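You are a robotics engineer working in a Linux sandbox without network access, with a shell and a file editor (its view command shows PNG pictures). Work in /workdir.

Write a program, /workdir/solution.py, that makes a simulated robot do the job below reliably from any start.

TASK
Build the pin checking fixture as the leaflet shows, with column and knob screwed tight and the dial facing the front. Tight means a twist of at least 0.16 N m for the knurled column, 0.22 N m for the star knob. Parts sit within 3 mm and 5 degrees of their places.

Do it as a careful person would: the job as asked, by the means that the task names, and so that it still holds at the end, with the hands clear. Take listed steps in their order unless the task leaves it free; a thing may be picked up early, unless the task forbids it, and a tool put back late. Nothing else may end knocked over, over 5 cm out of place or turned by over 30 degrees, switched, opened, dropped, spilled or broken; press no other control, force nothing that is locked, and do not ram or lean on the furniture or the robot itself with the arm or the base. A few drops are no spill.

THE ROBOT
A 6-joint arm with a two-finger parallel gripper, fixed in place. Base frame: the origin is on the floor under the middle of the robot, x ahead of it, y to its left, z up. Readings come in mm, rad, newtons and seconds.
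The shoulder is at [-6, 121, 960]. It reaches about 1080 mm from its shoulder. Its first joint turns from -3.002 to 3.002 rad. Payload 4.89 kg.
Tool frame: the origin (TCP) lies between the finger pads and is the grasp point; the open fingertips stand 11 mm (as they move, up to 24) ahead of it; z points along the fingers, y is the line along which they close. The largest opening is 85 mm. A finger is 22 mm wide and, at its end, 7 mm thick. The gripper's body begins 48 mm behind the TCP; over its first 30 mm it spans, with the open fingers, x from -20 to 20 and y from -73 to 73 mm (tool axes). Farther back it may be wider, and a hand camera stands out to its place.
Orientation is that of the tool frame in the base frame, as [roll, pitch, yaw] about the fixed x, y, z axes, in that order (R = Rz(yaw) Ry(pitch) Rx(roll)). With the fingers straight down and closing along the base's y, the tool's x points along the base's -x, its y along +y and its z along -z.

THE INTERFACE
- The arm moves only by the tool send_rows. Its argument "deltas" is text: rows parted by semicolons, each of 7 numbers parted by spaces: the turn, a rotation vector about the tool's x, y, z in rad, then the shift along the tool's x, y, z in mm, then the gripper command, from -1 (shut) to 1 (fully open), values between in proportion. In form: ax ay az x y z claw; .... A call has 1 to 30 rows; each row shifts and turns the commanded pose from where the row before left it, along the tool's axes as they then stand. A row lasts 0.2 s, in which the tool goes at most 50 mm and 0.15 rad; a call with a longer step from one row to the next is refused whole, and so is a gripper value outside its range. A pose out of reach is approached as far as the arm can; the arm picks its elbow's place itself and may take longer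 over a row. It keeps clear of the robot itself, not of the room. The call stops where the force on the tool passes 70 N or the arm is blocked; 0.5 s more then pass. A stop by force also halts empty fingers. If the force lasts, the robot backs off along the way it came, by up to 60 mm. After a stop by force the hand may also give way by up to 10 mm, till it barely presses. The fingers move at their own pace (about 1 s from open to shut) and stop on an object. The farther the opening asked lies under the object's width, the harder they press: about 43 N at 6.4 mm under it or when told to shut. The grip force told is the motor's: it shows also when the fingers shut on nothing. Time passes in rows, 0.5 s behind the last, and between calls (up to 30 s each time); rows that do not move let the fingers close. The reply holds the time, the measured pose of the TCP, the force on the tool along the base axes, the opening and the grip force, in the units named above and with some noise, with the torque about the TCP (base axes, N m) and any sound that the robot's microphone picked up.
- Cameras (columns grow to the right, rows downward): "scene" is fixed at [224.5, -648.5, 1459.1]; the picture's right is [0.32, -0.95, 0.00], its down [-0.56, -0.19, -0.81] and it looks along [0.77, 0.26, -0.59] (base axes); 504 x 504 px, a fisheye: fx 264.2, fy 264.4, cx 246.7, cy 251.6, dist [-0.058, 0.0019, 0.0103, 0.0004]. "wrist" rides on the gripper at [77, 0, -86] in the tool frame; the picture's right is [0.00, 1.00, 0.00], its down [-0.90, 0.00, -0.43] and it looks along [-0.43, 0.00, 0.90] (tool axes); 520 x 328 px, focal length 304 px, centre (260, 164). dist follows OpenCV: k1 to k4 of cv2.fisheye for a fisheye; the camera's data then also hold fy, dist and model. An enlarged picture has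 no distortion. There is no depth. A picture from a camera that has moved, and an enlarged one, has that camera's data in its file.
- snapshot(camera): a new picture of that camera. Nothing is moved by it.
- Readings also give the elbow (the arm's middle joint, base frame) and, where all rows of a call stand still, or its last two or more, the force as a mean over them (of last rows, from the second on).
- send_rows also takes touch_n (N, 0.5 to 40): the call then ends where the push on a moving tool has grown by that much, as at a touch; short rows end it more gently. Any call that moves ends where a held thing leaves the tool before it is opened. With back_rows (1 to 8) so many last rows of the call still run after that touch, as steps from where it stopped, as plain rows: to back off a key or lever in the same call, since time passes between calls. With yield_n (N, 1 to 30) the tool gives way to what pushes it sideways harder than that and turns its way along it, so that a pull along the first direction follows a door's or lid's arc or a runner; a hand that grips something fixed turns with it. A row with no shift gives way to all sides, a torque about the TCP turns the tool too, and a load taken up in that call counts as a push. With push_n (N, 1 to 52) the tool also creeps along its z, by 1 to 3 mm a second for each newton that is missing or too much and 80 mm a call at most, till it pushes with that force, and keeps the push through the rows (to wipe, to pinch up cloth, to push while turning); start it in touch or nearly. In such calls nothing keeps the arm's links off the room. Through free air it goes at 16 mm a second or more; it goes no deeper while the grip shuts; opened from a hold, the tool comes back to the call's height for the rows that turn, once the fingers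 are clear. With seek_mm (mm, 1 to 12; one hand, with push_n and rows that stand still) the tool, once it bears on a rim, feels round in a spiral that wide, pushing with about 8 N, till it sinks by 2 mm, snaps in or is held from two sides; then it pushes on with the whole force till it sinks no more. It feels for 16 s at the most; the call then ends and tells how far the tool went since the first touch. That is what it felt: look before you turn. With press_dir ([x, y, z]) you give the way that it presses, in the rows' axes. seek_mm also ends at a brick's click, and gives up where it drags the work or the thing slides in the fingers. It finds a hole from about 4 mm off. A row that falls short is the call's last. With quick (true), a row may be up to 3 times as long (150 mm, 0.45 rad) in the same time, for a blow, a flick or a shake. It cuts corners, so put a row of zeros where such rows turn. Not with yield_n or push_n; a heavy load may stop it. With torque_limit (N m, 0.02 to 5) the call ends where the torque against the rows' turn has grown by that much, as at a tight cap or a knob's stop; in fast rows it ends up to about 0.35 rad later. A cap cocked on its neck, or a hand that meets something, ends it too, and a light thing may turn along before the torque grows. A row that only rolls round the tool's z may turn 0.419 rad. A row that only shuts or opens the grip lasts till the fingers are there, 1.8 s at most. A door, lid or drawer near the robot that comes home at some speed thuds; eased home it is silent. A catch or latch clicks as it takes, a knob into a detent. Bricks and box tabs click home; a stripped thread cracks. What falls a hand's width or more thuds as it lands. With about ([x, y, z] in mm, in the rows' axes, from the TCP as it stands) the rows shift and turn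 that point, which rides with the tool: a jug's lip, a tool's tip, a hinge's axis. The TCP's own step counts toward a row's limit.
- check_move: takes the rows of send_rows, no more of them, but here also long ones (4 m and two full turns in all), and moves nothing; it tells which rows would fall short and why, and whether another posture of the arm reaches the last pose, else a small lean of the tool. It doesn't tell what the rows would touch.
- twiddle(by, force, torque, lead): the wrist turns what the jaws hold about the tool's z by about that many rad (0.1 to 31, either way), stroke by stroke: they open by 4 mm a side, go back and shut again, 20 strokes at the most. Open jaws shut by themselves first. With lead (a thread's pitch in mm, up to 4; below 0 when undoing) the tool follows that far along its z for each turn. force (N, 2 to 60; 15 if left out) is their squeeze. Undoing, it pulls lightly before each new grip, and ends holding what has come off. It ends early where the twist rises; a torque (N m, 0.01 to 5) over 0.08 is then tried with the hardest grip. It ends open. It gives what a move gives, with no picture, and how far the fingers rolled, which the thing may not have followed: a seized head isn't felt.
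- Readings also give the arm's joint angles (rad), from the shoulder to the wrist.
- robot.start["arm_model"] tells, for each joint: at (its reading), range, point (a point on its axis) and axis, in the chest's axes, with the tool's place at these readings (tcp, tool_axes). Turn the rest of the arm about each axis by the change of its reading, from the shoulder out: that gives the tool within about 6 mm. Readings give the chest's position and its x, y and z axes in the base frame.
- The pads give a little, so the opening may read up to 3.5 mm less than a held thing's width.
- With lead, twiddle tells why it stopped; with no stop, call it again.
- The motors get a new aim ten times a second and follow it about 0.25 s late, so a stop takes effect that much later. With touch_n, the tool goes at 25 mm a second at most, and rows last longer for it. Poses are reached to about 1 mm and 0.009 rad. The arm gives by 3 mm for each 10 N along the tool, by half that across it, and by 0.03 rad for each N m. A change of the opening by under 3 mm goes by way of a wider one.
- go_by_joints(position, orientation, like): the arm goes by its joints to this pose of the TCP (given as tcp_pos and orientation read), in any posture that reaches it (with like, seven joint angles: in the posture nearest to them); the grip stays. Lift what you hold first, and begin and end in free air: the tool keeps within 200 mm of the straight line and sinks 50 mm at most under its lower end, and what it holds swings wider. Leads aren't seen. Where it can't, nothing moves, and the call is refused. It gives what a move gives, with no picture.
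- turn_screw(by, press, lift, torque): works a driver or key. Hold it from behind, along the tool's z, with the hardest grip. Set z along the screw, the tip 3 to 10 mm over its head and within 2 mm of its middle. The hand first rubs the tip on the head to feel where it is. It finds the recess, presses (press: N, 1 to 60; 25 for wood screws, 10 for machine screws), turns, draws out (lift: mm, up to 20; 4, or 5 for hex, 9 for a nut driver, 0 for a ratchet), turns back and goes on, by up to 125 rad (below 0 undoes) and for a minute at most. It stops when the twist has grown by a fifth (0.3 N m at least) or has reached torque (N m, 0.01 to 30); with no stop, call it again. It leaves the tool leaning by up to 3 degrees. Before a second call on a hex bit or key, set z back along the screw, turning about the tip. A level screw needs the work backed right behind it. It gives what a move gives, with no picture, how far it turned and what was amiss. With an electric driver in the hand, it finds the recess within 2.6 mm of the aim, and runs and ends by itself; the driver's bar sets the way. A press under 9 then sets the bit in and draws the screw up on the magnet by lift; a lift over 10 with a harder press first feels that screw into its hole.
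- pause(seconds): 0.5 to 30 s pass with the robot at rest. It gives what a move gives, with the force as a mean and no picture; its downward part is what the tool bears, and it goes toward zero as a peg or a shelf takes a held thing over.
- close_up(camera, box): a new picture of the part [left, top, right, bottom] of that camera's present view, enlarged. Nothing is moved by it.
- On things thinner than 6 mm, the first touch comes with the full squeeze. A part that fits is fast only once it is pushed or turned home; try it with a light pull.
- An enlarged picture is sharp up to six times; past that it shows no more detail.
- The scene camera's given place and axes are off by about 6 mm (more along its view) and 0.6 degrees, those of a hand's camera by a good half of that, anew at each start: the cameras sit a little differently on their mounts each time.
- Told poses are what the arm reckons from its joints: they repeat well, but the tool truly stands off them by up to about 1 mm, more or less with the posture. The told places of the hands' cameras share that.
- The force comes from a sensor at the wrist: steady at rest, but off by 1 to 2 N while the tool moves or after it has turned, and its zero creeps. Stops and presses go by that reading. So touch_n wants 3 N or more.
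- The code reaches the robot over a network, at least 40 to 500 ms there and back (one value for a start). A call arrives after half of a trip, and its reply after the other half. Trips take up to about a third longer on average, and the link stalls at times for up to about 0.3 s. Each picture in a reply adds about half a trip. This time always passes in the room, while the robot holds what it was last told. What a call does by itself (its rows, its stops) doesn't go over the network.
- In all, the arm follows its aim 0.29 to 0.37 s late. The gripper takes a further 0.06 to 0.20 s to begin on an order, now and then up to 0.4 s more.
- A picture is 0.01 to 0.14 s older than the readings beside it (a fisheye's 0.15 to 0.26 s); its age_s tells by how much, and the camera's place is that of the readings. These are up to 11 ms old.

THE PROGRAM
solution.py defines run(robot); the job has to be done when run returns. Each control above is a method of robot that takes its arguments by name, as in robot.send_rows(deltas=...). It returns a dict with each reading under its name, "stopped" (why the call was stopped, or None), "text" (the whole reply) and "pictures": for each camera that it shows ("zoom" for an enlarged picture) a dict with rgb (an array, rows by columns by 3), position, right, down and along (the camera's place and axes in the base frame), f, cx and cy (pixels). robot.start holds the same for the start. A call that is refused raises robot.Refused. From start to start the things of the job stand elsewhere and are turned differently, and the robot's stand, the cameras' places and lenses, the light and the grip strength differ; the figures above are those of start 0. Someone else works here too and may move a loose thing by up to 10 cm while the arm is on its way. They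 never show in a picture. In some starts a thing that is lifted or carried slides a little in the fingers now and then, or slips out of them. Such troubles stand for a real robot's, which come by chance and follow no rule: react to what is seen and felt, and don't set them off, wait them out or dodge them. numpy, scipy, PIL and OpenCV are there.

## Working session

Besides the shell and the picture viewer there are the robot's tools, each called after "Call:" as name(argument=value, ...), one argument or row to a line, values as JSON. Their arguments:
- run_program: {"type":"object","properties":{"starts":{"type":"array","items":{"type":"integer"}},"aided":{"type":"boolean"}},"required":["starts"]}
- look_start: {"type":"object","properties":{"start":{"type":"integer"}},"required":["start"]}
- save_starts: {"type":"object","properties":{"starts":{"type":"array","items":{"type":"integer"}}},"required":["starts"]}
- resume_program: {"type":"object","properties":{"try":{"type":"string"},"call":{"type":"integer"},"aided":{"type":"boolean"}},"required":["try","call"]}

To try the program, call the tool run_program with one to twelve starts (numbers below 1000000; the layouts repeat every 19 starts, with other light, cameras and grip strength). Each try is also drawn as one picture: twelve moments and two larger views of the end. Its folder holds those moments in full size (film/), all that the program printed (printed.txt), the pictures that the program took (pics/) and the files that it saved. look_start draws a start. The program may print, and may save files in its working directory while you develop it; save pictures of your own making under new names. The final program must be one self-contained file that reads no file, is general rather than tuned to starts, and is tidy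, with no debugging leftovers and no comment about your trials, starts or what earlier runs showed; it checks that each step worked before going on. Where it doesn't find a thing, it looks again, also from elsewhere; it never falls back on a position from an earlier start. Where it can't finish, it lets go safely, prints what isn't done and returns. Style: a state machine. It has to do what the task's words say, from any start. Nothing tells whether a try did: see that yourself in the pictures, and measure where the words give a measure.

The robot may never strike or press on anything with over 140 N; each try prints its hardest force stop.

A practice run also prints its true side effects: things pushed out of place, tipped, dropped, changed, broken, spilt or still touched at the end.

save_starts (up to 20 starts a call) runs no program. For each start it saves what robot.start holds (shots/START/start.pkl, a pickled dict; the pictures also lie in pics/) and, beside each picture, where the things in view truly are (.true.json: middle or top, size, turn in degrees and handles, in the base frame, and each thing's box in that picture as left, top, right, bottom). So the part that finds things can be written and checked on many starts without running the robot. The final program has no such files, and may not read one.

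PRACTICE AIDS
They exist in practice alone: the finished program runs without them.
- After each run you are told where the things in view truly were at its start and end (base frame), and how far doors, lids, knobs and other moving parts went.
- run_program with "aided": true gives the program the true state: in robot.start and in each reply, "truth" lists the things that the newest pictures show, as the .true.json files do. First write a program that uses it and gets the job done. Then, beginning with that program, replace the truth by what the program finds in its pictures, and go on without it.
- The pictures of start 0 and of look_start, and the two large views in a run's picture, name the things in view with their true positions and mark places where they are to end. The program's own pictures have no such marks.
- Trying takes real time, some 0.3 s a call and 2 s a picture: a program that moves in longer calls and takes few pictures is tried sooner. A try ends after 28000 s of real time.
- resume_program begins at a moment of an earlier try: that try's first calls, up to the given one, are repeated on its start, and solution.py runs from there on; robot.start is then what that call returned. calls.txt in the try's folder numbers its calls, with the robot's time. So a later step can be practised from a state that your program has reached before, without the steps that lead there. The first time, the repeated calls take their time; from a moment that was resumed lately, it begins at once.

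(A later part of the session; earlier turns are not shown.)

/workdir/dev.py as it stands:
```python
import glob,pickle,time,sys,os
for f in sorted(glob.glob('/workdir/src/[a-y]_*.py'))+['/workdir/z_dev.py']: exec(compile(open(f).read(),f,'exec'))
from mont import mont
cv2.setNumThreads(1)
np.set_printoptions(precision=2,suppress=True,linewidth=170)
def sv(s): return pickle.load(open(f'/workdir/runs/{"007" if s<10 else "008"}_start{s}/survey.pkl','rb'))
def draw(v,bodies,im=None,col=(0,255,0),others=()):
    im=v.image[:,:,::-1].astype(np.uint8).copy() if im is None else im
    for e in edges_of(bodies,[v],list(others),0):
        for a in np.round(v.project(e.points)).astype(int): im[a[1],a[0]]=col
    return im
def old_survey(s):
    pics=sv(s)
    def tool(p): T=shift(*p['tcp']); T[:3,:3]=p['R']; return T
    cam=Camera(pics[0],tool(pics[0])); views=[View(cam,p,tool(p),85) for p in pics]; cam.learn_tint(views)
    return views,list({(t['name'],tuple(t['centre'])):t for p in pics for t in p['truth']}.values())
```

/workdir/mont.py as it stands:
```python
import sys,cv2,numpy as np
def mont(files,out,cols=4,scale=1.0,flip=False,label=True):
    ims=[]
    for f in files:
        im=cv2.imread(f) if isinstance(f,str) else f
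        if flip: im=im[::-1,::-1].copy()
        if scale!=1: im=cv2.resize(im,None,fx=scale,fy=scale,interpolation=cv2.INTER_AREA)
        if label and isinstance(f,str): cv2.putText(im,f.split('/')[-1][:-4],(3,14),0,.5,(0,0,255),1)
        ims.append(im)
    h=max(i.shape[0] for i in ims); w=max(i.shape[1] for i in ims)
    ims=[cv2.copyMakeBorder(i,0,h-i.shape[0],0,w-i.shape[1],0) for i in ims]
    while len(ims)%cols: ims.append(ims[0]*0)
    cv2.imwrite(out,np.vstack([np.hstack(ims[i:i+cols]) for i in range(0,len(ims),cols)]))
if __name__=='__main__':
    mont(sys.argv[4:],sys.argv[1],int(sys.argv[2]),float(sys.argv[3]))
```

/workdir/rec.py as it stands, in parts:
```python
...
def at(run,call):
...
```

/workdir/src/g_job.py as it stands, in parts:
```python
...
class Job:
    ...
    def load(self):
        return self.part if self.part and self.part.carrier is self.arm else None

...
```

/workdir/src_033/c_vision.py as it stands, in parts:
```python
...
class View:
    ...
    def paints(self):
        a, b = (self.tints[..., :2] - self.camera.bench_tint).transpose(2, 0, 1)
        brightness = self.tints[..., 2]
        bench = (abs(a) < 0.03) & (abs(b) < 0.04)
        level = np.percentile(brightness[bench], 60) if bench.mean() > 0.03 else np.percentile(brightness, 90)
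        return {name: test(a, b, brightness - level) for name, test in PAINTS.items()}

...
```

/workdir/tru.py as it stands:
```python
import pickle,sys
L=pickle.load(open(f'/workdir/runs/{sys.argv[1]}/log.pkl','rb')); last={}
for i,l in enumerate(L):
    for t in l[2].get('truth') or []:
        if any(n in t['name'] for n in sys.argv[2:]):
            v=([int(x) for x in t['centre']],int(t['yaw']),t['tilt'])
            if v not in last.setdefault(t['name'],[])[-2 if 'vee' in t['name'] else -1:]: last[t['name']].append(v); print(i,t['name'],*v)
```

```bash
cd /workdir; for s in 110 111 112 113 114 115 117 118 128 147; do echo == $s; grep -v "^   \|^>>" runs/036_start$s/trace.txt | cut -c1-150 | head -20; grep -c "squared up" runs/036_start$s/trace.txt; done
```

```text
== 110
left vee block, carry: the arm did not get there (stopped in row 12: the held thing left the tool; the commanded pose is now the measured one)
left vee block, lift: it has slipped out of the fingers
knurled column, lift: it has slipped out of the fingers
knurled column: twisted with 0.36 N m
star knob: twisted with 0.29 N m
dial gauge, set_down: the arm did not get there (stopped in row 7: the held thing left the tool; the commanded pose is now the measured one)
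The fixture is built.
0
== 111
knurled column: twisted with 0.34 N m
star knob: twisted with 0.31 N m
The fixture is built.
0
== 112
knurled column: twisted with 0.39 N m
guide rod, seat: it does not go in
star knob: twisted with 0.29 N m
The fixture is built.
1
== 113
knurled column: twisted with 0.40 N m
star knob: twisted with 0.28 N m
brass bush, grip: the fingers shut to 0 mm, not to 20 mm
The fixture is built.
1
== 114
knurled column: twisted with 0.38 N m
star knob: twisted with 0.29 N m
The fixture is built.
1
== 115
end stop, lift: it has slipped out of the fingers
knurled column: twisted with 0.43 N m
gauge arm, carry: the arm did not get there (stopped in row 10: the held thing left the tool; the commanded pose is now the measured one)
star knob: twisted with 0.29 N m
The fixture is built.
1
== 117
knurled column: twisted with 0.41 N m
star knob: twisted with 0.28 N m
The fixture is built.
1
== 118
knurled column: twisted with 0.36 N m
gauge arm, carry: the arm did not get there (stopped in row 8: the held thing left the tool; the commanded pose is now the measured one)
gauge arm, carry: the arm did not get there (stopped in row 8: the held thing left the tool; the commanded pose is now the measured one)
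star knob: twisted with 0.28 N m
The fixture is built.
0
== 128
knurled column: twisted with 0.38 N m
star knob: twisted with 0.30 N m
The fixture is built.
0
== 147
knurled column: twisted with 0.37 N m
star knob: twisted with 0.29 N m
The fixture is built.
0
```

```bash
cd /workdir; sed -n 240,268p runs/036_start116/trace.txt | cut -c1-200; echo; sed -n 1,8p runs/036_start119/trace.txt | cut -c1-200;  sed -n 60,135p runs/036_start119/trace.txt | cut -c1-200; python tru.py 036_start119 "end stop" | head; grep -n "stop" runs/03[23]_start{81,100,62,43}/trace.txt 2>/dev/null | head
```

```text
   IN-HAND error (tool frame) [-0.29 -0.59  0.02] tilt 3.8
>> choose gauge arm call 332 t=704
>> locate thick washer call 332 t=704
>> prepare thick washer call 334 t=707
   plan thick washer MOVE w 26 open 42 lean pick 30 tips [7.7 2.1 7.3] goal [ 645. -265.  740.    0.    0.  -90.]
>> aim thick washer call 334 t=707
   aim s=0.99 seen=1.00 [-0.39  0.84  0.21 -0.   -0.   -1.58]
>> grip thick washer call 338 t=714
   grip off [ 0.59  0.68  0.53 -0.19  0.05 -0.16] F [-0.57 -0.18 -0.38] w 0.0  
thick washer, grip: the fingers shut to 0 mm, not to 26 mm
>> recover thick washer call 342 t=724
>> choose thick washer call 345 t=731
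>> locate thick washer call 345 t=731
>> prepare thick washer call 347 t=734
Traceback (most recent call last):
  File "solution.py", line 2276, in run
    job.run()
    ~~~~~~~^^
  File "solution.py", line 1612, in run
    state = state()
  File "solution.py", line 2201, in wrapped
    return self.enter(state)
           ~~~~~~~~~~^^^^^^^
  File "solution.py", line 2220, in enter
    print('   plan', self.part.name, 'FIT' if p.fitting else 'MOVE', 'w', p.width, 'open', p.opening, 'lean pick %.0f' % (lean_of(self.part.pose @ p.hold) / DEGREE),
                                              ^^^^^^^^^
AttributeError: 'NoneType' object has no attribute 'fitting'


>> survey  call 0 t=0
>> calibrate  call 19 t=18
   calibration 0.9842549562454224 [-1.53  0.98 -6.07 -0.15 -0.08 -0.01]
   WRONG block None [780.0, -174.0, 767.0]
   leaflet [999.4   22.29 -94.37] [[994.0, 13.0, 873.0]]
   WRONG end stop None [775.0, -312.0, 764.0]
   WRONG brass bush None [843.0, -145.0, 751.0]
>> choose  call 31 t=48
   lead 0.02 [ 516.59 -195.27  836.36]
   lead 0.02 [ 516.59 -195.27  836.36]
   lead 0.02 [ 516.59 -195.27  836.36]
   lead 0.02 [ 516.59 -195.27  836.36]
   lead 0.16 [473.43 246.27 846.54]
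   lead 0.64 [ 695.51 -157.47  889.04]
   lead 0.64 [ 695.51 -157.47  889.04]
   lead 0.64 [ 695.51 -157.47  889.04]
   lead 0.64 [ 695.51 -157.47  889.04]
>> examine end stop call 112 t=229
   examine 0.29 [ 796. -151.  774.] tilt 90 TRUE d=162.7 tilt 0
end stop, examine: it is not where it was seen
>> recover end stop call 118 t=248
>> choose end stop call 120 t=253
>> hunt end stop call 120 t=253
   lead 0.29 [829.52 -48.31 747.5 ]
   lead 0.29 [829.52 -48.31 747.5 ]
   lead 0.29 [829.52 -48.31 747.5 ]
   lead 0.29 [829.52 -48.31 747.5 ]
   lead 0.29 [829.52 -48.31 747.5 ]
   lead 0.29 [829.52 -48.31 747.5 ]
   lead 0.29 [829.52 -48.31 747.5 ]
   lead 0.29 [829.52 -48.31 747.5 ]
   lead 0.29 [829.52 -48.31 747.5 ]
   lead 0.29 [829.52 -48.31 747.5 ]
end stop, hunt: the end stop is not found
>> recover end stop call 145 t=323
>> choose end stop call 147 t=326
>> hunt end stop call 147 t=326
   lead 0.23 [ 849.48 -102.37  747.5 ]
   lead 0.23 [ 849.48 -102.37  747.5 ]
   lead 0.23 [ 849.48 -102.37  747.5 ]
   lead 0.23 [ 849.48 -102.37  747.5 ]
   lead 0.23 [ 849.48 -102.37  747.5 ]
   lead 0.23 [ 849.48 -102.37  747.5 ]
   lead 0.23 [ 849.48 -102.37  747.5 ]
   lead 0.23 [ 849.48 -102.37  747.5 ]
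   lead 0.23 [ 849.48 -102.37  747.5 ]
   lead 0.26 [919.45 369.12 944.63]
end stop, hunt: the end stop is not found
>> recover end stop call 171 t=386
>> choose end stop call 173 t=391
>> hunt end stop call 173 t=391
   lead 0.25 [ 755.07 -138.55  827.96]
   lead 0.25 [ 755.07 -138.55  827.96]
   lead 0.25 [ 755.07 -138.55  827.96]
   lead 0.25 [ 755.07 -138.55  827.96]
   lead 0.25 [ 755.07 -138.55  827.96]
   lead 0.25 [ 755.07 -138.55  827.96]
   lead 0.25 [ 755.07 -138.55  827.96]
   lead 0.25 [ 755.07 -138.55  827.96]
   lead 0.25 [ 755.07 -138.55  827.96]
   lead 0.25 [ 755.07 -138.55  827.96]
end stop, hunt: the end stop is not found
>> recover end stop call 198 t=455
>> choose end stop call 200 t=460
>> hunt end stop call 200 t=460
   lead 0.32 [ 855.32 -103.66  747.5 ]
   lead 0.32 [ 855.32 -103.66  747.5 ]
   lead 0.32 [ 855.32 -103.66  747.5 ]
   lead 0.32 [ 855.32 -103.66  747.5 ]
   lead 0.32 [ 855.32 -103.66  747.5 ]
   lead 0.32 [ 855.32 -103.66  747.5 ]
   lead 0.64 [ 713.47 -153.93  875.05]
   lead 0.64 [ 713.47 -153.93  875.05]
   lead 0.64 [ 713.47 -153.93  875.05]
   lead 0.64 [ 713.47 -153.93  875.05]
>> examine end stop call 224 t=526
   examine 0.38 [ 786. -147.  774.] tilt 90 TRUE d=166.1 tilt 0
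end stop, examine: it is not where it was seen
>> recover end stop call 230 t=543
>> choose end stop call 232 t=548
>> hunt end stop call 232 t=548
   lead 0.21 [ 845.35 -102.99  747.5 ]
   lead 0.23 [ 469.33 -118.2   903.68]
   lead 0.23 [ 469.33 -118.2   903.68]
0 end stop [775, -312, 764] 164 0
runs/032_start81/trace.txt:22:   touch off [ 0.95 -0.45  1.39 -0.26  0.13 -0.07] F [ 0.3  0.1 -0.1] w 12.1 stopped in row 14: touch 
runs/032_start81/trace.txt:47:   touch off [ 0.43 -0.06  0.19 -0.21  0.06 -0.14] F [ 0.4 -0.1  0.1] w 12.1 stopped in row 15: touch 
runs/032_start81/trace.txt:56:>> locate end stop call 93 t=165
runs/032_start81/trace.txt:57:>> prepare end stop call 95 t=171
runs/032_start81/trace.txt:58:   plan end stop FIT w 15 open 23 lean pick 0 tips [-2.8 -2.8 35. ] goal [-32. -38.  12.   0.   0. -45.]
runs/032_start81/trace.txt:59:>> aim end stop call 95 t=171
runs/032_start81/trace.txt:61:>> grip end stop call 99 t=179
runs/032_start81/trace.txt:64:>> lift end stop call 104 t=190
runs/032_start81/trace.txt:65:>> carry end stop call 105 t=192
runs/032_start81/trace.txt:70:>> seat end stop call 111 t=205
```

View /workdir/runs/036_start119/film.png

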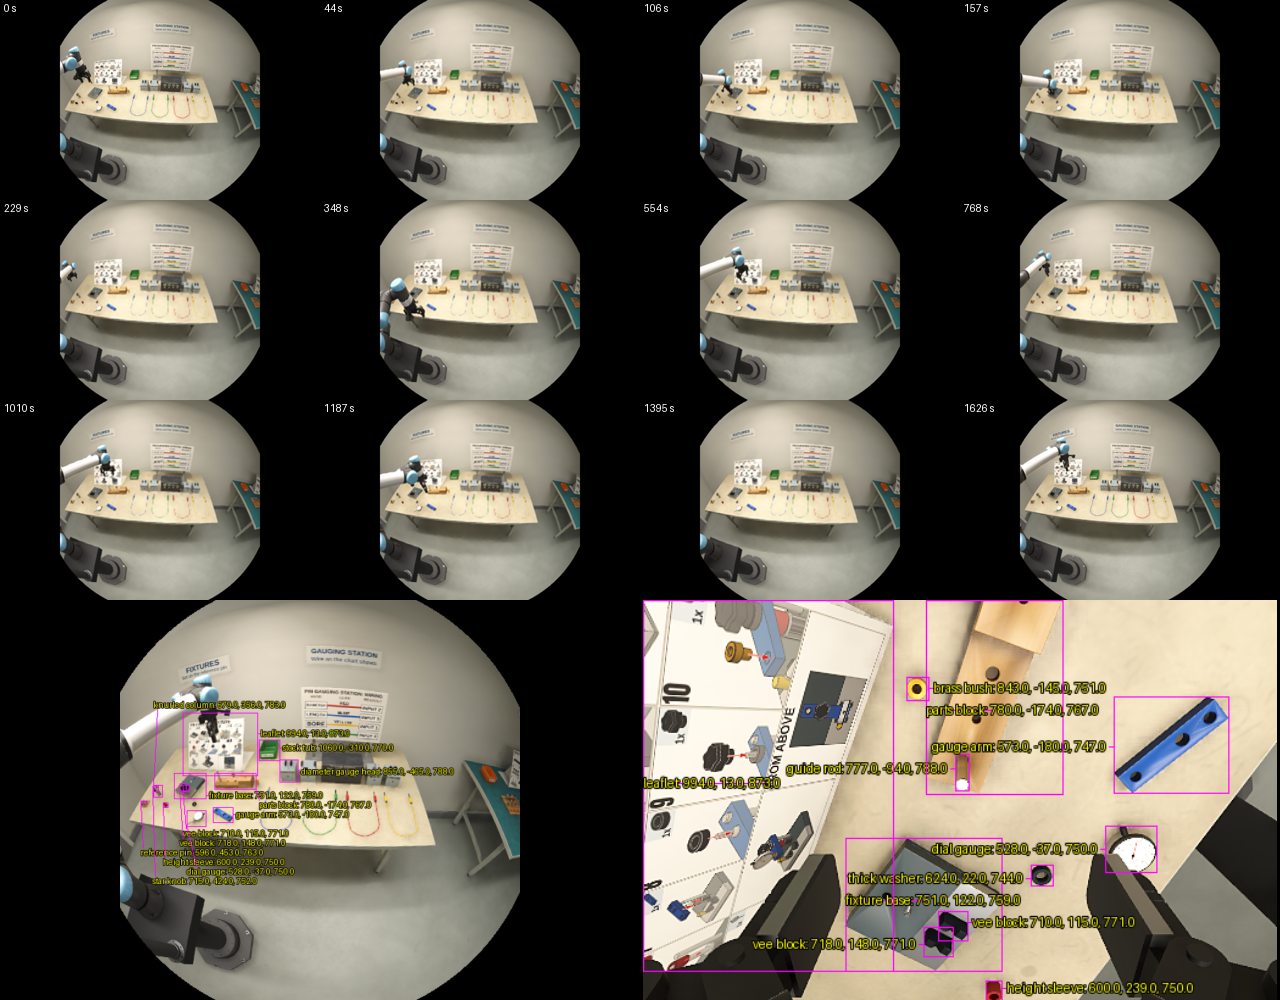

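```bash
cd /workdir; sed -n 1,175p src/c_vision.py; cat pv.py; cat rec.py | head -40
```

```text
# ---------------------------------------------------------------- seeing

class Camera:
    """What has been learnt of the wrist camera: how it truly sits on its mount, and how it shows the bench."""

    def __init__(self, picture, tool):
        self.correction = np.eye(4)
        self.bench_tint = None
        told = shift(*picture['position'])
        told[:3, :3] = Rotation.from_matrix(np.c_[picture['right'], picture['down'], picture['along']]).as_matrix()
        self.mount = inverse(tool) @ told
        self.plain = View(self, picture, tool, OPEN)

    def box_round(self, points, tool):
        """The part of the plain picture, in the same proportions, that holds the points."""
        local = apply(inverse(tool @ self.mount @ self.correction), points)
        pixels = self.plain.centre + self.plain.focal * local[:, :2] / np.maximum(local[:, 2:], 1)
        size = self.plain.size
        low, high = np.clip(pixels.min(0), 0, size), np.clip(pixels.max(0), 0, size)
        half = size / 2 * np.clip(((high - low + 24) / size).max(), 0.2, 1)
        middle = np.clip((low + high) / 2, half, size - half)
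        return [*(middle - half).tolist(), *(middle + half).tolist()]

    def learn_tint(self, views):
        """The bench's tint is the commonest one among bright, warm pixels."""
        tints = np.vstack([view.tints[::4, ::4].reshape(-1, 3) for view in views])
        tints = tints[(tints[:, 1] > 0.1) & (tints[:, 1] < 0.34) & (tints[:, 2] > 4.5), :2]
        centre = np.median(tints, axis=0)
        for reach in (0.06, 0.04, 0.03):
            centre = tints[np.linalg.norm(tints - centre, axis=1) < reach].mean(0)
        self.bench_tint = centre


PAINTS = {   # from log red/green, log green/blue and log brightness, each less the bench's
    'bare': lambda a, b, v: (abs(a) < 0.045) & (b > -0.06) & (b < 0.085) & (v > -0.6),
    'slate': lambda a, b, v: (a < -0.115) & (a > -0.32) & (b > -0.36) & (v > -1.3),
    'wood': lambda a, b, v: (a > 0.06) & (b > 0.05) & (b < 0.62) & (a < b + 0.15),
    'white': lambda a, b, v: (b < -0.08) & (a > -0.14) & (v > -0.05),
    'steel': lambda a, b, v: (b < -0.05) & (a > -0.14) & (b > -0.3),
    'yellow': lambda a, b, v: (b > 0.42 + np.maximum(a - 0.15, 0)) | (b > 0.11 + 4 * np.maximum(a, 0)) & (v > -0.15),
    'red': lambda a, b, v: (a > 0.25) & (a > b + 0.2),
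    'blue': lambda a, b, v: (b < -0.38) & (a < -0.2),
    'dark': lambda a, b, v: ((v < -0.75) | (v < -0.3) & (b < -0.21) & (a > b + 0.08))
                            & (abs(a + 0.06) < 0.16) & (abs(b + 0.13) < 0.2),
}


class View:
    """A picture of the wrist camera, taken at a pose of the tool and an opening of the fingers."""

    def __init__(self, camera, picture, tool, opening):
        self.camera, self.tool = camera, tool
        self.hand = [(shape, tool) for shape in hand(round(opening))[:2]]
        self.image = cv2.GaussianBlur(picture['rgb'].astype(np.float32), (0, 0), 0.7)
        self.size = np.array(self.image.shape[1::-1])
        self.focal = picture['f']
        self.centre = np.array([picture['cx'], picture['cy']]) - 0.5

    @property
    def pose(self):
        return self.tool @ self.camera.mount @ self.camera.correction

    @property
    def eye(self):
        return self.pose[:3, 3]

    def tints(self):
        smooth = cv2.GaussianBlur(self.image, (0, 0), 0.8) + 8
        red, green, blue = np.log(smooth).transpose(2, 0, 1)
        return np.dstack([red - green, green - blue, np.log(smooth.mean(2))])

    def paints(self):
        a, b = (self.tints[..., :2] - self.camera.bench_tint).transpose(2, 0, 1)
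        brightness = self.tints[..., 2]
        bench = (abs(a) < 0.03) & (abs(b) < 0.04)
        level = np.percentile(brightness[bench], 60) if bench.mean() > 0.03 else np.percentile(brightness, 90)
        return {name: test(a, b, brightness - level) for name, test in PAINTS.items()}

    def detail(self):
        return cv2.morphologyEx(self.tints[..., 2], cv2.MORPH_GRADIENT, np.ones((3, 3))) > 0.16

    def glints(self):
        return self.detail & self.paints['steel']

    def project(self, points):
        local = apply(inverse(self.pose), points)
        return self.centre + self.focal * local[..., :2] / np.maximum(local[..., 2:], 1)

    def at_height(self, pixels, height):
        """Where the pixels' rays meet a level plane."""
        slopes = (np.asarray(pixels, float) - self.centre) / self.focal
        rays = np.concatenate([slopes, np.ones_like(slopes[..., :1])], -1) @ self.pose[:3, :3].T
        return self.eye + rays * (height - self.eye[2]) / np.minimum(rays[..., 2:], -1e-3)

    def shows(self, pixels, border=3):
        return ((pixels > border) & (pixels < self.size - 1 - border)).all(-1)

    def read(self, layer, pixels):
        columns, rows = np.moveaxis(np.clip(np.round(pixels), 0, self.size - 1).astype(int), -1, 0)
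        return layer[rows, columns]

    def hides(self, points, bodies):
        """Which points lie behind the hand or behind one of the bodies."""
        hidden = np.zeros(len(points), bool)
        for margin, group in ((0.6, self.hand), (0.2, bodies)):
            for shape, pose in group:
                local = inverse(pose)
                hidden |= shape.covers(apply(local, points), apply(local, self.eye), margin)
        return hidden

    def silhouette(self, pieces, pose):
        mask = np.zeros(self.image.shape[:2], np.uint8)
        for piece in pieces:
            corners = cv2.convexHull(np.clip(self.project(apply(pose, piece)), -9999, 9999).astype(np.float32))
            cv2.fillConvexPoly(mask, np.round(corners * 8).astype(np.int32), 1, shift=3)
        return mask.view(bool)

    def covered(self, bodies):
        """The pixels on or just beside any of the bodies."""
        mask = np.zeros(self.image.shape[:2], np.uint8)
        for shape, pose in bodies:
            mask |= self.silhouette(shape.pieces, pose)
        return cv2.dilate(mask, np.ones((7, 7))).view(bool)

    def difference(self, shape, pose, other):
        """By how many mm, at the most, the edges of a shape appear apart in two poses."""
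        edges = Edges(self, (shape, pose), [], 0)
        ways = self.project(apply(other @ inverse(pose), edges.points)) - self.project(edges.points)
        return abs((ways * edges.normals).sum(1)).max(initial=0) / edges.scale

    def lines(self, body):
        """The pixels on or just beside the edges of a body."""
        mask = np.zeros(self.image.shape[:2], np.uint8)
        mask[tuple(np.round(self.project(Edges(self, body, [], 0).points)).astype(int).T[::-1])] = 1
        return cv2.dilate(mask, np.ones((7, 7))).view(bool)


def pace(corners, pixels, step):
    """Points every few pixels along a closed line, with the line's normals in the picture."""
    sides = np.roll(pixels, -1, 0) - pixels
    lengths = np.maximum(np.hypot(*sides.T), 1e-6)
    marks = np.r_[0, np.cumsum(lengths)]
    places = np.arange(step / 2, marks[-1], max(step, marks[-1] / 2000))
    i = np.searchsorted(marks, places) - 1
    share = ((places - marks[i]) / lengths[i])[:, None]
    return corners[i] + share * (np.roll(corners, -1, 0) - corners)[i], sides[i, ::-1] * [1, -1] / lengths[i, None]


def outline(pieces, pose, view, step):
    """Points on the outline of a union of pieces, with outward normals in the picture."""
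    hulls = []
    for piece in pieces:
        corners = apply(pose, piece)
        pixels = view.project(corners)
        order = cv2.convexHull(pixels.astype(np.float32), returnPoints=False)[:, 0]
        hulls.append((corners[order], pixels[order]))
    found = []
    for k, hull in enumerate(hulls):
        points, normals = pace(*hull, step)
        beside = view.project(points) + normals
        free = np.ones(len(points), bool)
        for _, pixels in hulls[:k] + hulls[k + 1:]:
            outward = (np.roll(pixels, -1, 0) - pixels)[:, ::-1] * [1, -1]
            free &= (beside @ outward.T > (pixels * outward).sum(1)).any(1)
        found.append((points[free], normals[free]))
    return [np.vstack(column) for column in zip(*found)]


class Edges:
"""python pv.py RUN call...: raw pictures at these calls (nearest picture at or after)."""
import sys,pickle,glob,os,cv2
from mont import mont
ims=[]
d=None
for a in sys.argv[1:]:
    if '_' in a:
        d='/workdir/runs/'+a; L=pickle.load(open(d+'/log.pkl','rb'))
        fs=sorted((f for f in glob.glob(d+'/pics/*.png') if 'scene' not in f),key=lambda f:int(os.path.basename(f).split('_')[0]))
        files=dict(zip([i for i,l in enumerate(L) if l[2].get('pictures')],fs)); continue
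    c=min(i for i in files if i>=int(a)); im=cv2.imread(files[c]); cv2.putText(im,str(c),(4,16),0,.55,(0,0,255),2); ims.append(im)
mont(ims,'/workdir/pics/d.png',int(os.environ.get('C',3)),float(os.environ.get('S',1)))
"""job,view = at(RUN, call): the world as of the last 'choose' before the call, and view(call)."""
from replay import *
def at(run,call):
    d='/workdir/runs/'+run; P=Player(d); L=P.all; states=pickle.load(open(d+'/states.pkl','rb'))
    job=DevJob(P); load_state(job,states[max(k for k in states if k<=call)])
    def view(c):
        c=min(i for i in P.files if i>=c)
        j=max(i for i in range(c) if 'tcp_pos' in L[i][2]); job.arm.note(L[j][2])
        v=View(job.camera,list(P.full(c)['pictures'].values())[0],job.arm.pose,job.arm.width); v.call=c; return v
    def views(c,n): return [view(i) for i in sorted(P.files) if i>c][:n] if False else [view(i) for i in [i for i in sorted(P.files) if i>c][:n]]
    def truth(name,c,near=None):
        name=NAMES.get(name,name)
        for i in range(c,-1,-1):
            T=[t for t in L[i][2].get('truth') or [] if t['name']==name]
            if near is not None: T=[t for t in T if min([norm(np.array(t['centre'])-m) for m in near]+[99])>8]
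            if T: return T[0]
    first=max([i for i,l in enumerate(L[:60]) if l[0]=='close_up' and l[1]['box']==TILES[0]][::6])
    job.world.overview=views(first-1,12)
    return job,views,truth
def tilt(pose): return math.degrees(math.acos(np.clip(pose[2,2],-1,1)))
```

```bash
cd /workdir; export OMP_NUM_THREADS=1; cat > dbg19.py <<'EOF'
from rec import *
from mont import mont
run=sys.argv[1]
job,views,truth=at(run,31); V=job.world.overview
print('tint',job.camera.bench_tint)
COL={'bare':(200,200,200),'wood':(30,90,160),'yellow':(0,255,255),'white':(255,255,255),'red':(0,0,255),'blue':(255,0,0),'dark':(60,60,60),'slate':(160,120,60)}
ims=[]
for k in [int(a) for a in sys.argv[2:]]:
    v=V[k]; im=np.ascontiguousarray(v.image[...,::-1]).astype(np.uint8); m=np.zeros_like(im); m[:]=(80,0,80)
    for n,c in COL.items(): m[v.paints[n]]=c
    ims+= [im,m]
mont(ims,'pics/d.png',2,1)
EOF
python dbg19.py 036_start119 8 9 10 11; cat t_survey.py | head -50; cat colours.py | head -40
```

```text
tint [0.1 0.2]
from dev import *
from multiprocessing import Pool
def one(s):
    pics=sv(s); cam=Camera(); views=[mkview(cam,p) for p in pics]; cam.learn_tint(views); w=World(); w.map_bench(views)
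    truth={(t['name'],tuple(t['centre'])):t for p in pics for t in p['truth']}; out=[]; t0=time.time()
    order=[w.base,w.block,w.cradle]+sorted(w.parts,key=lambda t:(t.kind.paint=='steel',-t.kind.shape.radius))
    for t in order:
        m=w.search(t,views,t.kind.rests[:1])
        c=[x for x in truth.values() if x['name'].split()[-1]==t.name.split()[-1] and ('vee' in x['name'])==('vee' in t.name)]
        if m.pose is None: out.append('%s:none%s'%(t.name,'' if c else '(unseen)')); continue
        mid=apply(m.pose,t.kind.shape.middle); x=min(c,key=lambda x:norm(mid-x['centre'])) if c else None
        d=norm(mid-x['centre']) if c else -1
        dy=0
        if c and t.kind.sides and d<8: dy=abs(wrap((heading(m.pose)-x['yaw']*DEGREE)*t.kind.sides))/t.kind.sides/DEGREE
        if (not 0<=d<7) or m.support<.75 or dy>4: out.append('%s: s=%.2f seen=%.2f d=%.0f dy=%.0f'%(t.name,m.support,m.seen,d,dy))
    return '%d %.0fs '%(s,time.time()-t0)+' | '.join(out)
cv2.setNumThreads(1)
with Pool(2) as p:
    for r in p.imap(one,[int(a) for a in sys.argv[1:]] or range(19)): print(r,flush=True)
from ortho import *
acc={}
tabs=[]
for s in range(19):
    row=[]
    for p in sv(s):
        v=View(p); im=cv2.GaussianBlur(v.rgb.astype(np.float32),(0,0),.8)+8; L=np.log(im); F=np.dstack([L[...,0]-L[...,1],L[...,1]-L[...,2],np.log(im.mean(2))])
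        def at(P):
            q=v.project(np.array(P,float)).round().astype(int)
            return F[q[1],q[0]] if 0<=q[0]<520 and 0<=q[1]<328 else None
        t=[at([x,y,740]) for x in range(600,850,10) for y in range(-300,500,10)]; t=[x for x in t if x is not None]
        if len(t)<100: continue
        t=np.median(t,0); row.append(t)
        for th in p['truth']:
            if 'size' not in th: continue
            T=shift(*th['centre'])@turn(z=np.radians(th['yaw'])); n=th['name']
            pts={'fixture base':[('slate',(40,30,5)),('steel',(50,-40,5))],'dial gauge':[('face',(8,28,10))],'parts block':[('wood',(-55,15,-1)),('wood',(90,15,27))],'pin cradle':[('cradle',(30,20,-4))],'thick washer':[(n,(10.5,0,4.5))],'height sleeve':[(n,(10,0,10))],'brass bush':[(n,(7.5,0,11))],'gauge arm':[(n,(0,-15,7))],'knurled column':[(n,(0,0,-25))]}.get(n,[(n,(0,0,0))])
            for k,P in pts:
                f=at(apply(T,P))
                if f is not None: acc.setdefault(k,[]).append(f-t)
    print(s,np.mean(row,0),np.std(row,0))
for k,a in acc.items(): print(k.ljust(20),len(a),*np.percentile(a,[10,50,90],axis=0).T)
```

View /workdir/pics/d.png

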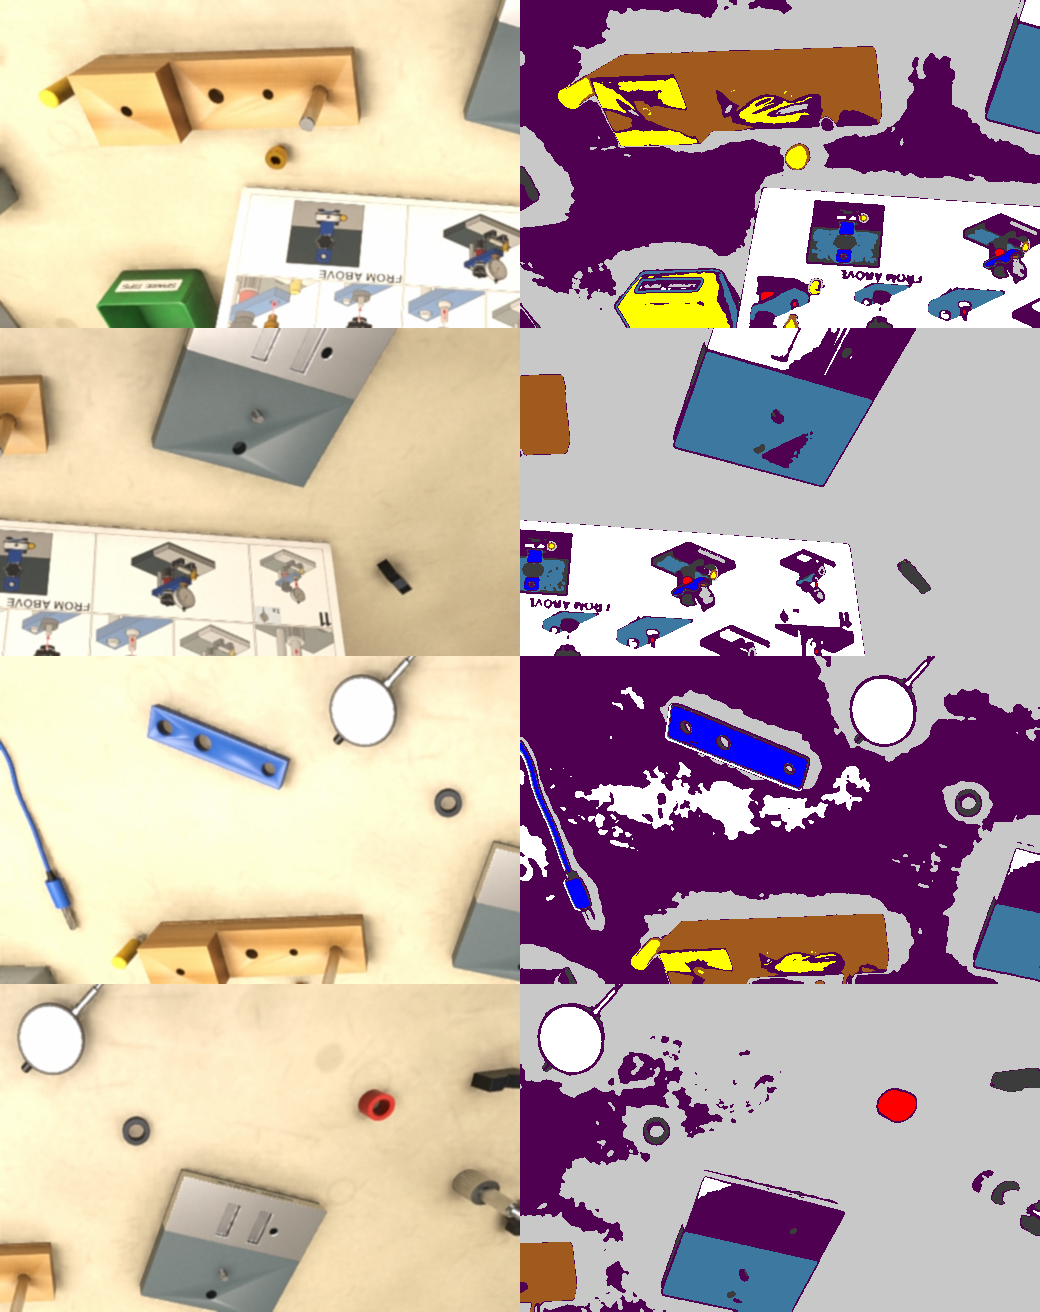

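```bash
cd /workdir; export OMP_NUM_THREADS=1; cat replay.py | head -40; cat > t_clip.py <<'EOF'
from rec import *
import re,glob
rows={}
for d in sorted(glob.glob('runs/0[23]*/states.pkl')):
    run=d.split('/')[1]; s=int(run.split('start')[1])
    L=pickle.load(open(f'runs/{run}/log.pkl','rb'))
    if L[0][2]['time']>1 or s in rows or int(run[:3])<24: continue
    try: job,views,truth=at(run,60)
    except Exception as e: continue
    V=job.world.overview
    cl=np.array([[(v.image[...,c]>249).mean() for c in range(3)] for v in V])
    rows[s]=(run,job.camera.bench_tint,cl.mean(0),cl[:,0].max(),np.mean([v.paints['bare'].mean() for v in V]),np.mean([np.median(v.image[...,1]) for v in V]))
for s,r in sorted(rows.items(),key=lambda r:-r[1][2][0]): print(r[0],r[1],r[2],'%.2f bare %.2f G %.0f'%r[3:])
pickle.dump([r[0] for r in rows.values()],open('surveys.pkl','wb'))
EOF
time python t_clip.py
```

```text
"""from replay import *; job=replay('runs/014_start6', upto=call) re-runs the current code against the recorded replies."""
from dev import *
class Stop(BaseException): pass
class Player:
    class Refused(Exception): pass
    def __init__(s,d,upto=None):
        s.d=d; s.all=pickle.load(open(d+'/log.pkl','rb')); s.upto=upto or len(s.all)-1; s.log=[s.all[0]]
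        fs=sorted((f for f in glob.glob(d+'/pics/*.png') if 'scene' not in f),key=lambda f:int(os.path.basename(f).split('_')[0])); s.files=dict(zip([i for i,l in enumerate(s.all) if l[2].get('pictures')],fs)); s.start=s.full(0)
    def full(s,i):
        r=dict(s.all[i][2])
        r['pictures']={n:dict(p,rgb=cv2.imread(s.files[i])[:,:,::-1].copy()) for n,p in r.get('pictures',{}).items() if n!='scene'}
        return r
    def __getattr__(s,name):
        def call(**kw):
            i=len(s.log)
            if i>s.upto or s.all[i][0]!=name: print('STOP at',i,name); raise Stop
            s.log.append(s.all[i])
            if 'refused' in s.all[i][2]: raise s.Refused(s.all[i][2]['refused'])
            return s.full(i)
        return call
def replay(d,upto=None,quiet=True):
    import io,contextlib
    job=DevJob(Player(d,upto)); job.taken=[]; pic=job.picture
    def picture(*a): v=pic(*a); v.call=len(job.robot.log)-1; job.taken.append(v); return v
    job.picture=picture
    with contextlib.redirect_stdout(io.StringIO() if quiet else sys.stdout):
        try: job.run()
        except Stop: pass
    return job
def show(d,calls,out='pics/d.png',cols=3,quiet=True):
    """Overlays, for the pictures at these calls, the world as believed right after the state that took them."""
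    import io,contextlib
    job=DevJob(Player(d,None)); ims={}; pend=[]; pic=job.picture
    def flush():
        for v in pend: 
            b=job.world.bodies(); ims[v.call]=draw(v,b); cv2.putText(ims[v.call],str(v.call),(4,16),0,.55,(0,0,255),2)
        pend.clear()
    def picture(*a):
        v=pic(*a); v.call=len(job.robot.log)-1
        if v.call in calls: pend.append(v)
036_start119 [0.1 0.2] [0.23 0.09 0.02] 0.77 bare 0.44 G 184
033_start98 [0.05 0.19] [0.09 0.03 0.02] 0.32 bare 0.55 G 188
032_start86 [0.05 0.18] [0.06 0.04 0.  ] 0.61 bare 0.50 G 177
027_start11 [0.07 0.16] [0.02 0.01 0.  ] 0.09 bare 0.54 G 181
032_start87 [0.07 0.17] [0.01 0.01 0.01] 0.08 bare 0.54 G 161
036_start117 [0.11 0.21] [0.01 0.01 0.01] 0.06 bare 0.56 G 158
036_start118 [0.03 0.14] [0.01 0.01 0.01] 0.06 bare 0.62 G 173
028_start39 [0.09 0.22] [0.01 0.   0.  ] 0.08 bare 0.56 G 155
028_start42 [0.06 0.16] [0.01 0.01 0.01] 0.05 bare 0.61 G 161
027_start17 [0.05 0.15] [0.01 0.01 0.01] 0.04 bare 0.63 G 165
029_start74 [0.08 0.23] [0.01 0.01 0.  ] 0.04 bare 0.60 G 153
027_start9 [0.1 0.2] [0.01 0.01 0.  ] 0.04 bare 0.62 G 146
026_start4 [0.09 0.24] [0.01 0.   0.  ] 0.05 bare 0.62 G 150
028_start44 [0.04 0.12] [0.01 0.01 0.01] 0.02 bare 0.56 G 159
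028_start43 [0.04 0.13] [0.01 0.   0.  ] 0.02 bare 0.52 G 161
036_start111 [0.08 0.18] [0. 0. 0.] 0.03 bare 0.53 G 171
027_start12 [0.1  0.19] [0. 0. 0.] 0.03 bare 0.57 G 149
033_start104 [0.03 0.16] [0.   0.01 0.01] 0.04 bare 0.62 G 134
026_start5 [0.11 0.2 ] [0. 0. 0.] 0.02 bare 0.52 G 151
032_start79 [0.06 0.14] [0. 0. 0.] 0.03 bare 0.56 G 157
028_start41 [0.04 0.2 ] [0. 0. 0.] 0.03 bare 0.56 G 159
028_start50 [0.15 0.25] [0. 0. 0.] 0.03 bare 0.57 G 125
033_start99 [0.05 0.15] [0.   0.   0.01] 0.03 bare 0.62 G 156
028_start49 [0.01 0.17] [0. 0. 0.] 0.02 bare 0.53 G 152
028_start40 [0.07 0.18] [0. 0. 0.] 0.01 bare 0.55 G 163
028_start52 [0.07 0.19] [0. 0. 0.] 0.01 bare 0.55 G 148
029_start73 [0.12 0.17] [0. 0. 0.] 0.01 bare 0.52 G 149
036_start110 [0.03 0.18] [0. 0. 0.] 0.01 bare 0.63 G 184
032_start80 [0.08 0.21] [0. 0. 0.] 0.02 bare 0.62 G 138
029_start58 [0.04 0.2 ] [0. 0. 0.] 0.01 bare 0.57 G 163
032_start82 [0.09 0.21] [0. 0. 0.] 0.01 bare 0.55 G 134
028_start51 [0.07 0.14] [0. 0. 0.] 0.01 bare 0.61 G 151
036_start147 [0.05 0.19] [0. 0. 0.] 0.01 bare 0.55 G 140
029_start64 [0.09 0.22] [0. 0. 0.] 0.01 bare 0.54 G 151
032_start78 [0.07 0.18] [0. 0. 0.] 0.01 bare 0.55 G 160
027_start16 [0.03 0.14] [0. 0. 0.] 0.01 bare 0.53 G 148
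032_start81 [0.08 0.21] [0. 0. 0.] 0.01 bare 0.52 G 131
026_start7 [0.07 0.18] [0. 0. 0.] 0.01 bare 0.54 G 150
033_start109 [0.02 0.13] [0. 0. 0.] 0.01 bare 0.55 G 167
026_start1 [0.05 0.19] [0. 0. 0.] 0.01 bare 0.57 G 144
026_start2 [0.05 0.18] [0. 0. 0.] 0.01 bare 0.55 G 165
029_start60 [0.12 0.23] [0. 0. 0.] 0.01 bare 0.56 G 126
029_start59 [0.08 0.17] [0. 0. 0.] 0.01 bare 0.54 G 143
027_start13 [0.09 0.18] [0. 0. 0.] 0.01 bare 0.61 G 121
033_start91 [0.06 0.19] [0. 0. 0.] 0.01 bare 0.63 G 179
033_start94 [0.09 0.21] [0. 0. 0.] 0.01 bare 0.63 G 161
029_start62 [0.05 0.15] [0. 0. 0.] 0.00 bare 0.52 G 132
027_start10 [0.09 0.21] [0. 0. 0.] 0.00 bare 0.53 G 145
033_start103 [0.06 0.18] [0. 0. 0.] 0.01 bare 0.65 G 156
032_start77 [0.04 0.17] [0. 0. 0.] 0.00 bare 0.57 G 139
036_start128 [0.06 0.2 ] [0. 0. 0.] 0.00 bare 0.55 G 152
032_start84 [0.02 0.16] [0. 0. 0.] 0.00 bare 0.64 G 156
032_start83 [0.09 0.18] [0. 0. 0.] 0.00 bare 0.54 G 144
027_start26 [0.05 0.19] [0. 0. 0.] 0.00 bare 0.54 G 134
027_start8 [0.1  0.24] [0. 0. 0.] 0.00 bare 0.65 G 149
029_start57 [0.04 0.18] [0. 0. 0.] 0.00 bare 0.58 G 166
036_start115 [0.06 0.2 ] [0. 0. 0.] 0.00 bare 0.56 G 138
029_start71 [0.05 0.14] [0. 0. 0.] 0.00 bare 0.55 G 158
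036_start112 [0.07 0.19] [0. 0. 0.] 0.00 bare 0.62 G 124
033_start95 [0.09 0.18] [0. 0. 0.] 0.00 bare 0.57 G 141
036_start116 [0.08 0.23] [0. 0. 0.] 0.00 bare 0.54 G 151
027_start14 [0.06 0.18] [0. 0. 0.] 0.00 bare 0.55 G 133
026_start0 [0.06 0.19] [0. 0. 0.] 0.00 bare 0.59 G 150
027_start15 [0.07 0.21] [0. 0. 0.] 0.00 bare 0.62 G 133
027_start18 [0.06 0.18] [0. 0. 0.] 0.00 bare 0.64 G 121
028_start38 [0.12 0.23] [0. 0. 0.] 0.00 bare 0.57 G 129
028_start45 [0.02 0.13] [0. 0. 0.] 0.00 bare 0.54 G 157
029_start66 [0.   0.14] [0. 0. 0.] 0.00 bare 0.62 G 152
029_start72 [0.03 0.19] [0. 0. 0.] 0.00 bare 0.63 G 159
029_start75 [0.08 0.19] [0. 0. 0.] 0.00 bare 0.63 G 111
032_start85 [0.03 0.16] [0. 0. 0.] 0.00 bare 0.62 G 133
032_start90 [0.03 0.11] [0. 0. 0.] 0.00 bare 0.54 G 158
033_start88 [0.06 0.2 ] [0. 0. 0.] 0.00 bare 0.57 G 117
033_start89 [0.09 0.27] [0. 0. 0.] 0.00 bare 0.60 G 143
033_start92 [0.01 0.12] [0. 0. 0.] 0.00 bare 0.53 G 150
033_start93 [0.07 0.18] [0. 0. 0.] 0.00 bare 0.62 G 116
036_start113 [0.08 0.21] [0. 0. 0.] 0.00 bare 0.64 G 117
036_start114 [0.03 0.17] [0. 0. 0.] 0.00 bare 0.58 G 125
real	0m36.851s
user	0m35.008s
sys	0m1.165s
```

```bash
cd /workdir; export OMP_NUM_THREADS=1; cat > /tmp/t.py <<'EOF'
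from rec import *
for run in ('036_start119','033_start98','032_start86','036_start114'):
    job,views,truth=at(run,31); V=job.world.overview; print(run)
    for k in range(0,12,2):
        a,b=V[k],V[k+1]; w=a.size[0]; s=round(195*520/325)
        A,B=a.image[:,s:],b.image[:,:w-s]
        print(k,'ratio',np.median((A+1)/(B+1),axis=(0,1)),'mean',a.image.mean((0,1)),b.image.mean((0,1)))
job,views,truth=at('036_start119',31); v=job.world.overview[10]
for v in job.world.overview[8:12]:
  im=v.image.reshape(-1,3); im=im[(im[:,0]>im[:,2]+15)&(im[:,1]>im[:,2]+15)&(im[:,0]<im[:,1]+35)]
  print([(B,np.median(im[abs(im[:,2]-B)<2],axis=0).round().astype(int).tolist()[:2]) for B in range(130,240,8) if (abs(im[:,2]-B)<2).sum()>100])
EOF
python /tmp/t.py
```

```text
036_start119
0 ratio [1.06 1.07 1.07] mean [190.67 183.02 161.71] [171.46 161.77 140.36]
2 ratio [1.01 1.01 1.01] mean [179.82 169.37 146.47] [142.38 136.74 119.78]
4 ratio [0.99 0.99 0.99] mean [214.79 195.58 161.49] [158.6  147.35 123.49]
6 ratio [1.15 1.15 1.15] mean [221.91 206.49 174.91] [153.11 141.56 117.18]
8 ratio [1.06 1.09 1.09] mean [227.35 215.33 178.55] [208.17 193.28 164.53]
10 ratio [1.   1.04 1.04] mean [237.37 229.48 195.86] [227.31 209.32 174.17]
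033_start98
0 ratio [0.85 0.84 0.84] mean [181.94 181.03 162.46] [195.93 194.8  172.6 ]
2 ratio [1.1 1.1 1.1] mean [179.29 177.18 156.35] [141.98 140.57 123.02]
4 ratio [1. 1. 1.] mean [199.37 188.02 155.79] [167.02 158.99 132.64]
6 ratio [0.99 0.99 0.99] mean [194.62 187.04 163.41] [167.07 160.38 136.24]
8 ratio [1.14 1.14 1.14] mean [208.44 201.06 166.48] [192.55 183.09 157.25]
10 ratio [1.01 1.01 1.01] mean [217.17 208.39 179.78] [206.17 195.29 164.46]
032_start86
0 ratio [0.87 0.87 0.87] mean [166.44 167.56 150.24] [155.54 156.32 139.37]
2 ratio [1.06 1.06 1.06] mean [174.4  175.38 157.25] [132.4  134.86 121.61]
4 ratio [1.06 1.06 1.06] mean [182.46 174.66 148.45] [132.46 128.89 110.47]
6 ratio [1.01 1.01 1.01] mean [193.18 184.19 155.56] [145.61 140.58 119.  ]
8 ratio [0.99 0.99 0.99] mean [202.88 191.84 159.82] [189.49 179.74 150.54]
10 ratio [1.01 1.01 1.01] mean [237.56 232.11 200.83] [197.05 189.68 162.6 ]
036_start114
0 ratio [0.89 0.89 0.89] mean [130.06 131.61 119.1 ] [135.03 135.32 119.27]
2 ratio [1. 1. 1.] mean [119.12 119.57 105.99] [97.25 99.58 89.29]
4 ratio [0.98 0.98 0.98] mean [120.89 117.23  99.  ] [105.48 103.86  88.7 ]
6 ratio [0.98 0.98 0.98] mean [113.06 112.95 100.69] [103.82 103.59  90.44]
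8 ratio [1.01 1.01 1.01] mean [124.14 119.52  96.16] [116.28 113.77  98.47]
10 ratio [1.01 1.01 1.01] mean [147.41 142.11 120.25] [129.01 124.25 104.11]
[(130, [185, 163]), (138, [254, 220]), (146, [209, 185]), (154, [219, 195]), (162, [228, 204]), (170, [235, 212]), (178, [243, 220]), (186, [252, 229]), (194, [255, 237]), (202, [255, 246]), (210, [255, 253]), (218, [255, 255]), (226, [250, 245]), (234, [254, 253])]
[(130, [187, 165]), (138, [199, 177]), (146, [207, 186]), (154, [216, 195]), (162, [225, 203]), (170, [233, 211]), (178, [238, 216]), (186, [249, 225]), (194, [254, 232]), (202, [236, 222]), (210, [244, 230]), (218, [253, 239]), (226, [255, 247]), (234, [255, 254])]
[(130, [178, 160]), (138, [208, 180]), (146, [210, 185]), (154, [221, 196]), (162, [227, 203]), (170, [235, 211]), (178, [242, 219]), (186, [250, 227]), (194, [254, 234]), (202, [255, 242]), (210, [255, 251]), (218, [255, 255]), (226, [255, 255]), (234, [255, 255])]
[(130, [182, 162]), (138, [195, 173]), (146, [206, 184]), (154, [217, 194]), (162, [225, 204]), (170, [234, 212]), (178, [242, 219]), (186, [248, 225]), (194, [254, 233]), (202, [255, 240]), (210, [255, 248]), (218, [255, 255])]
```

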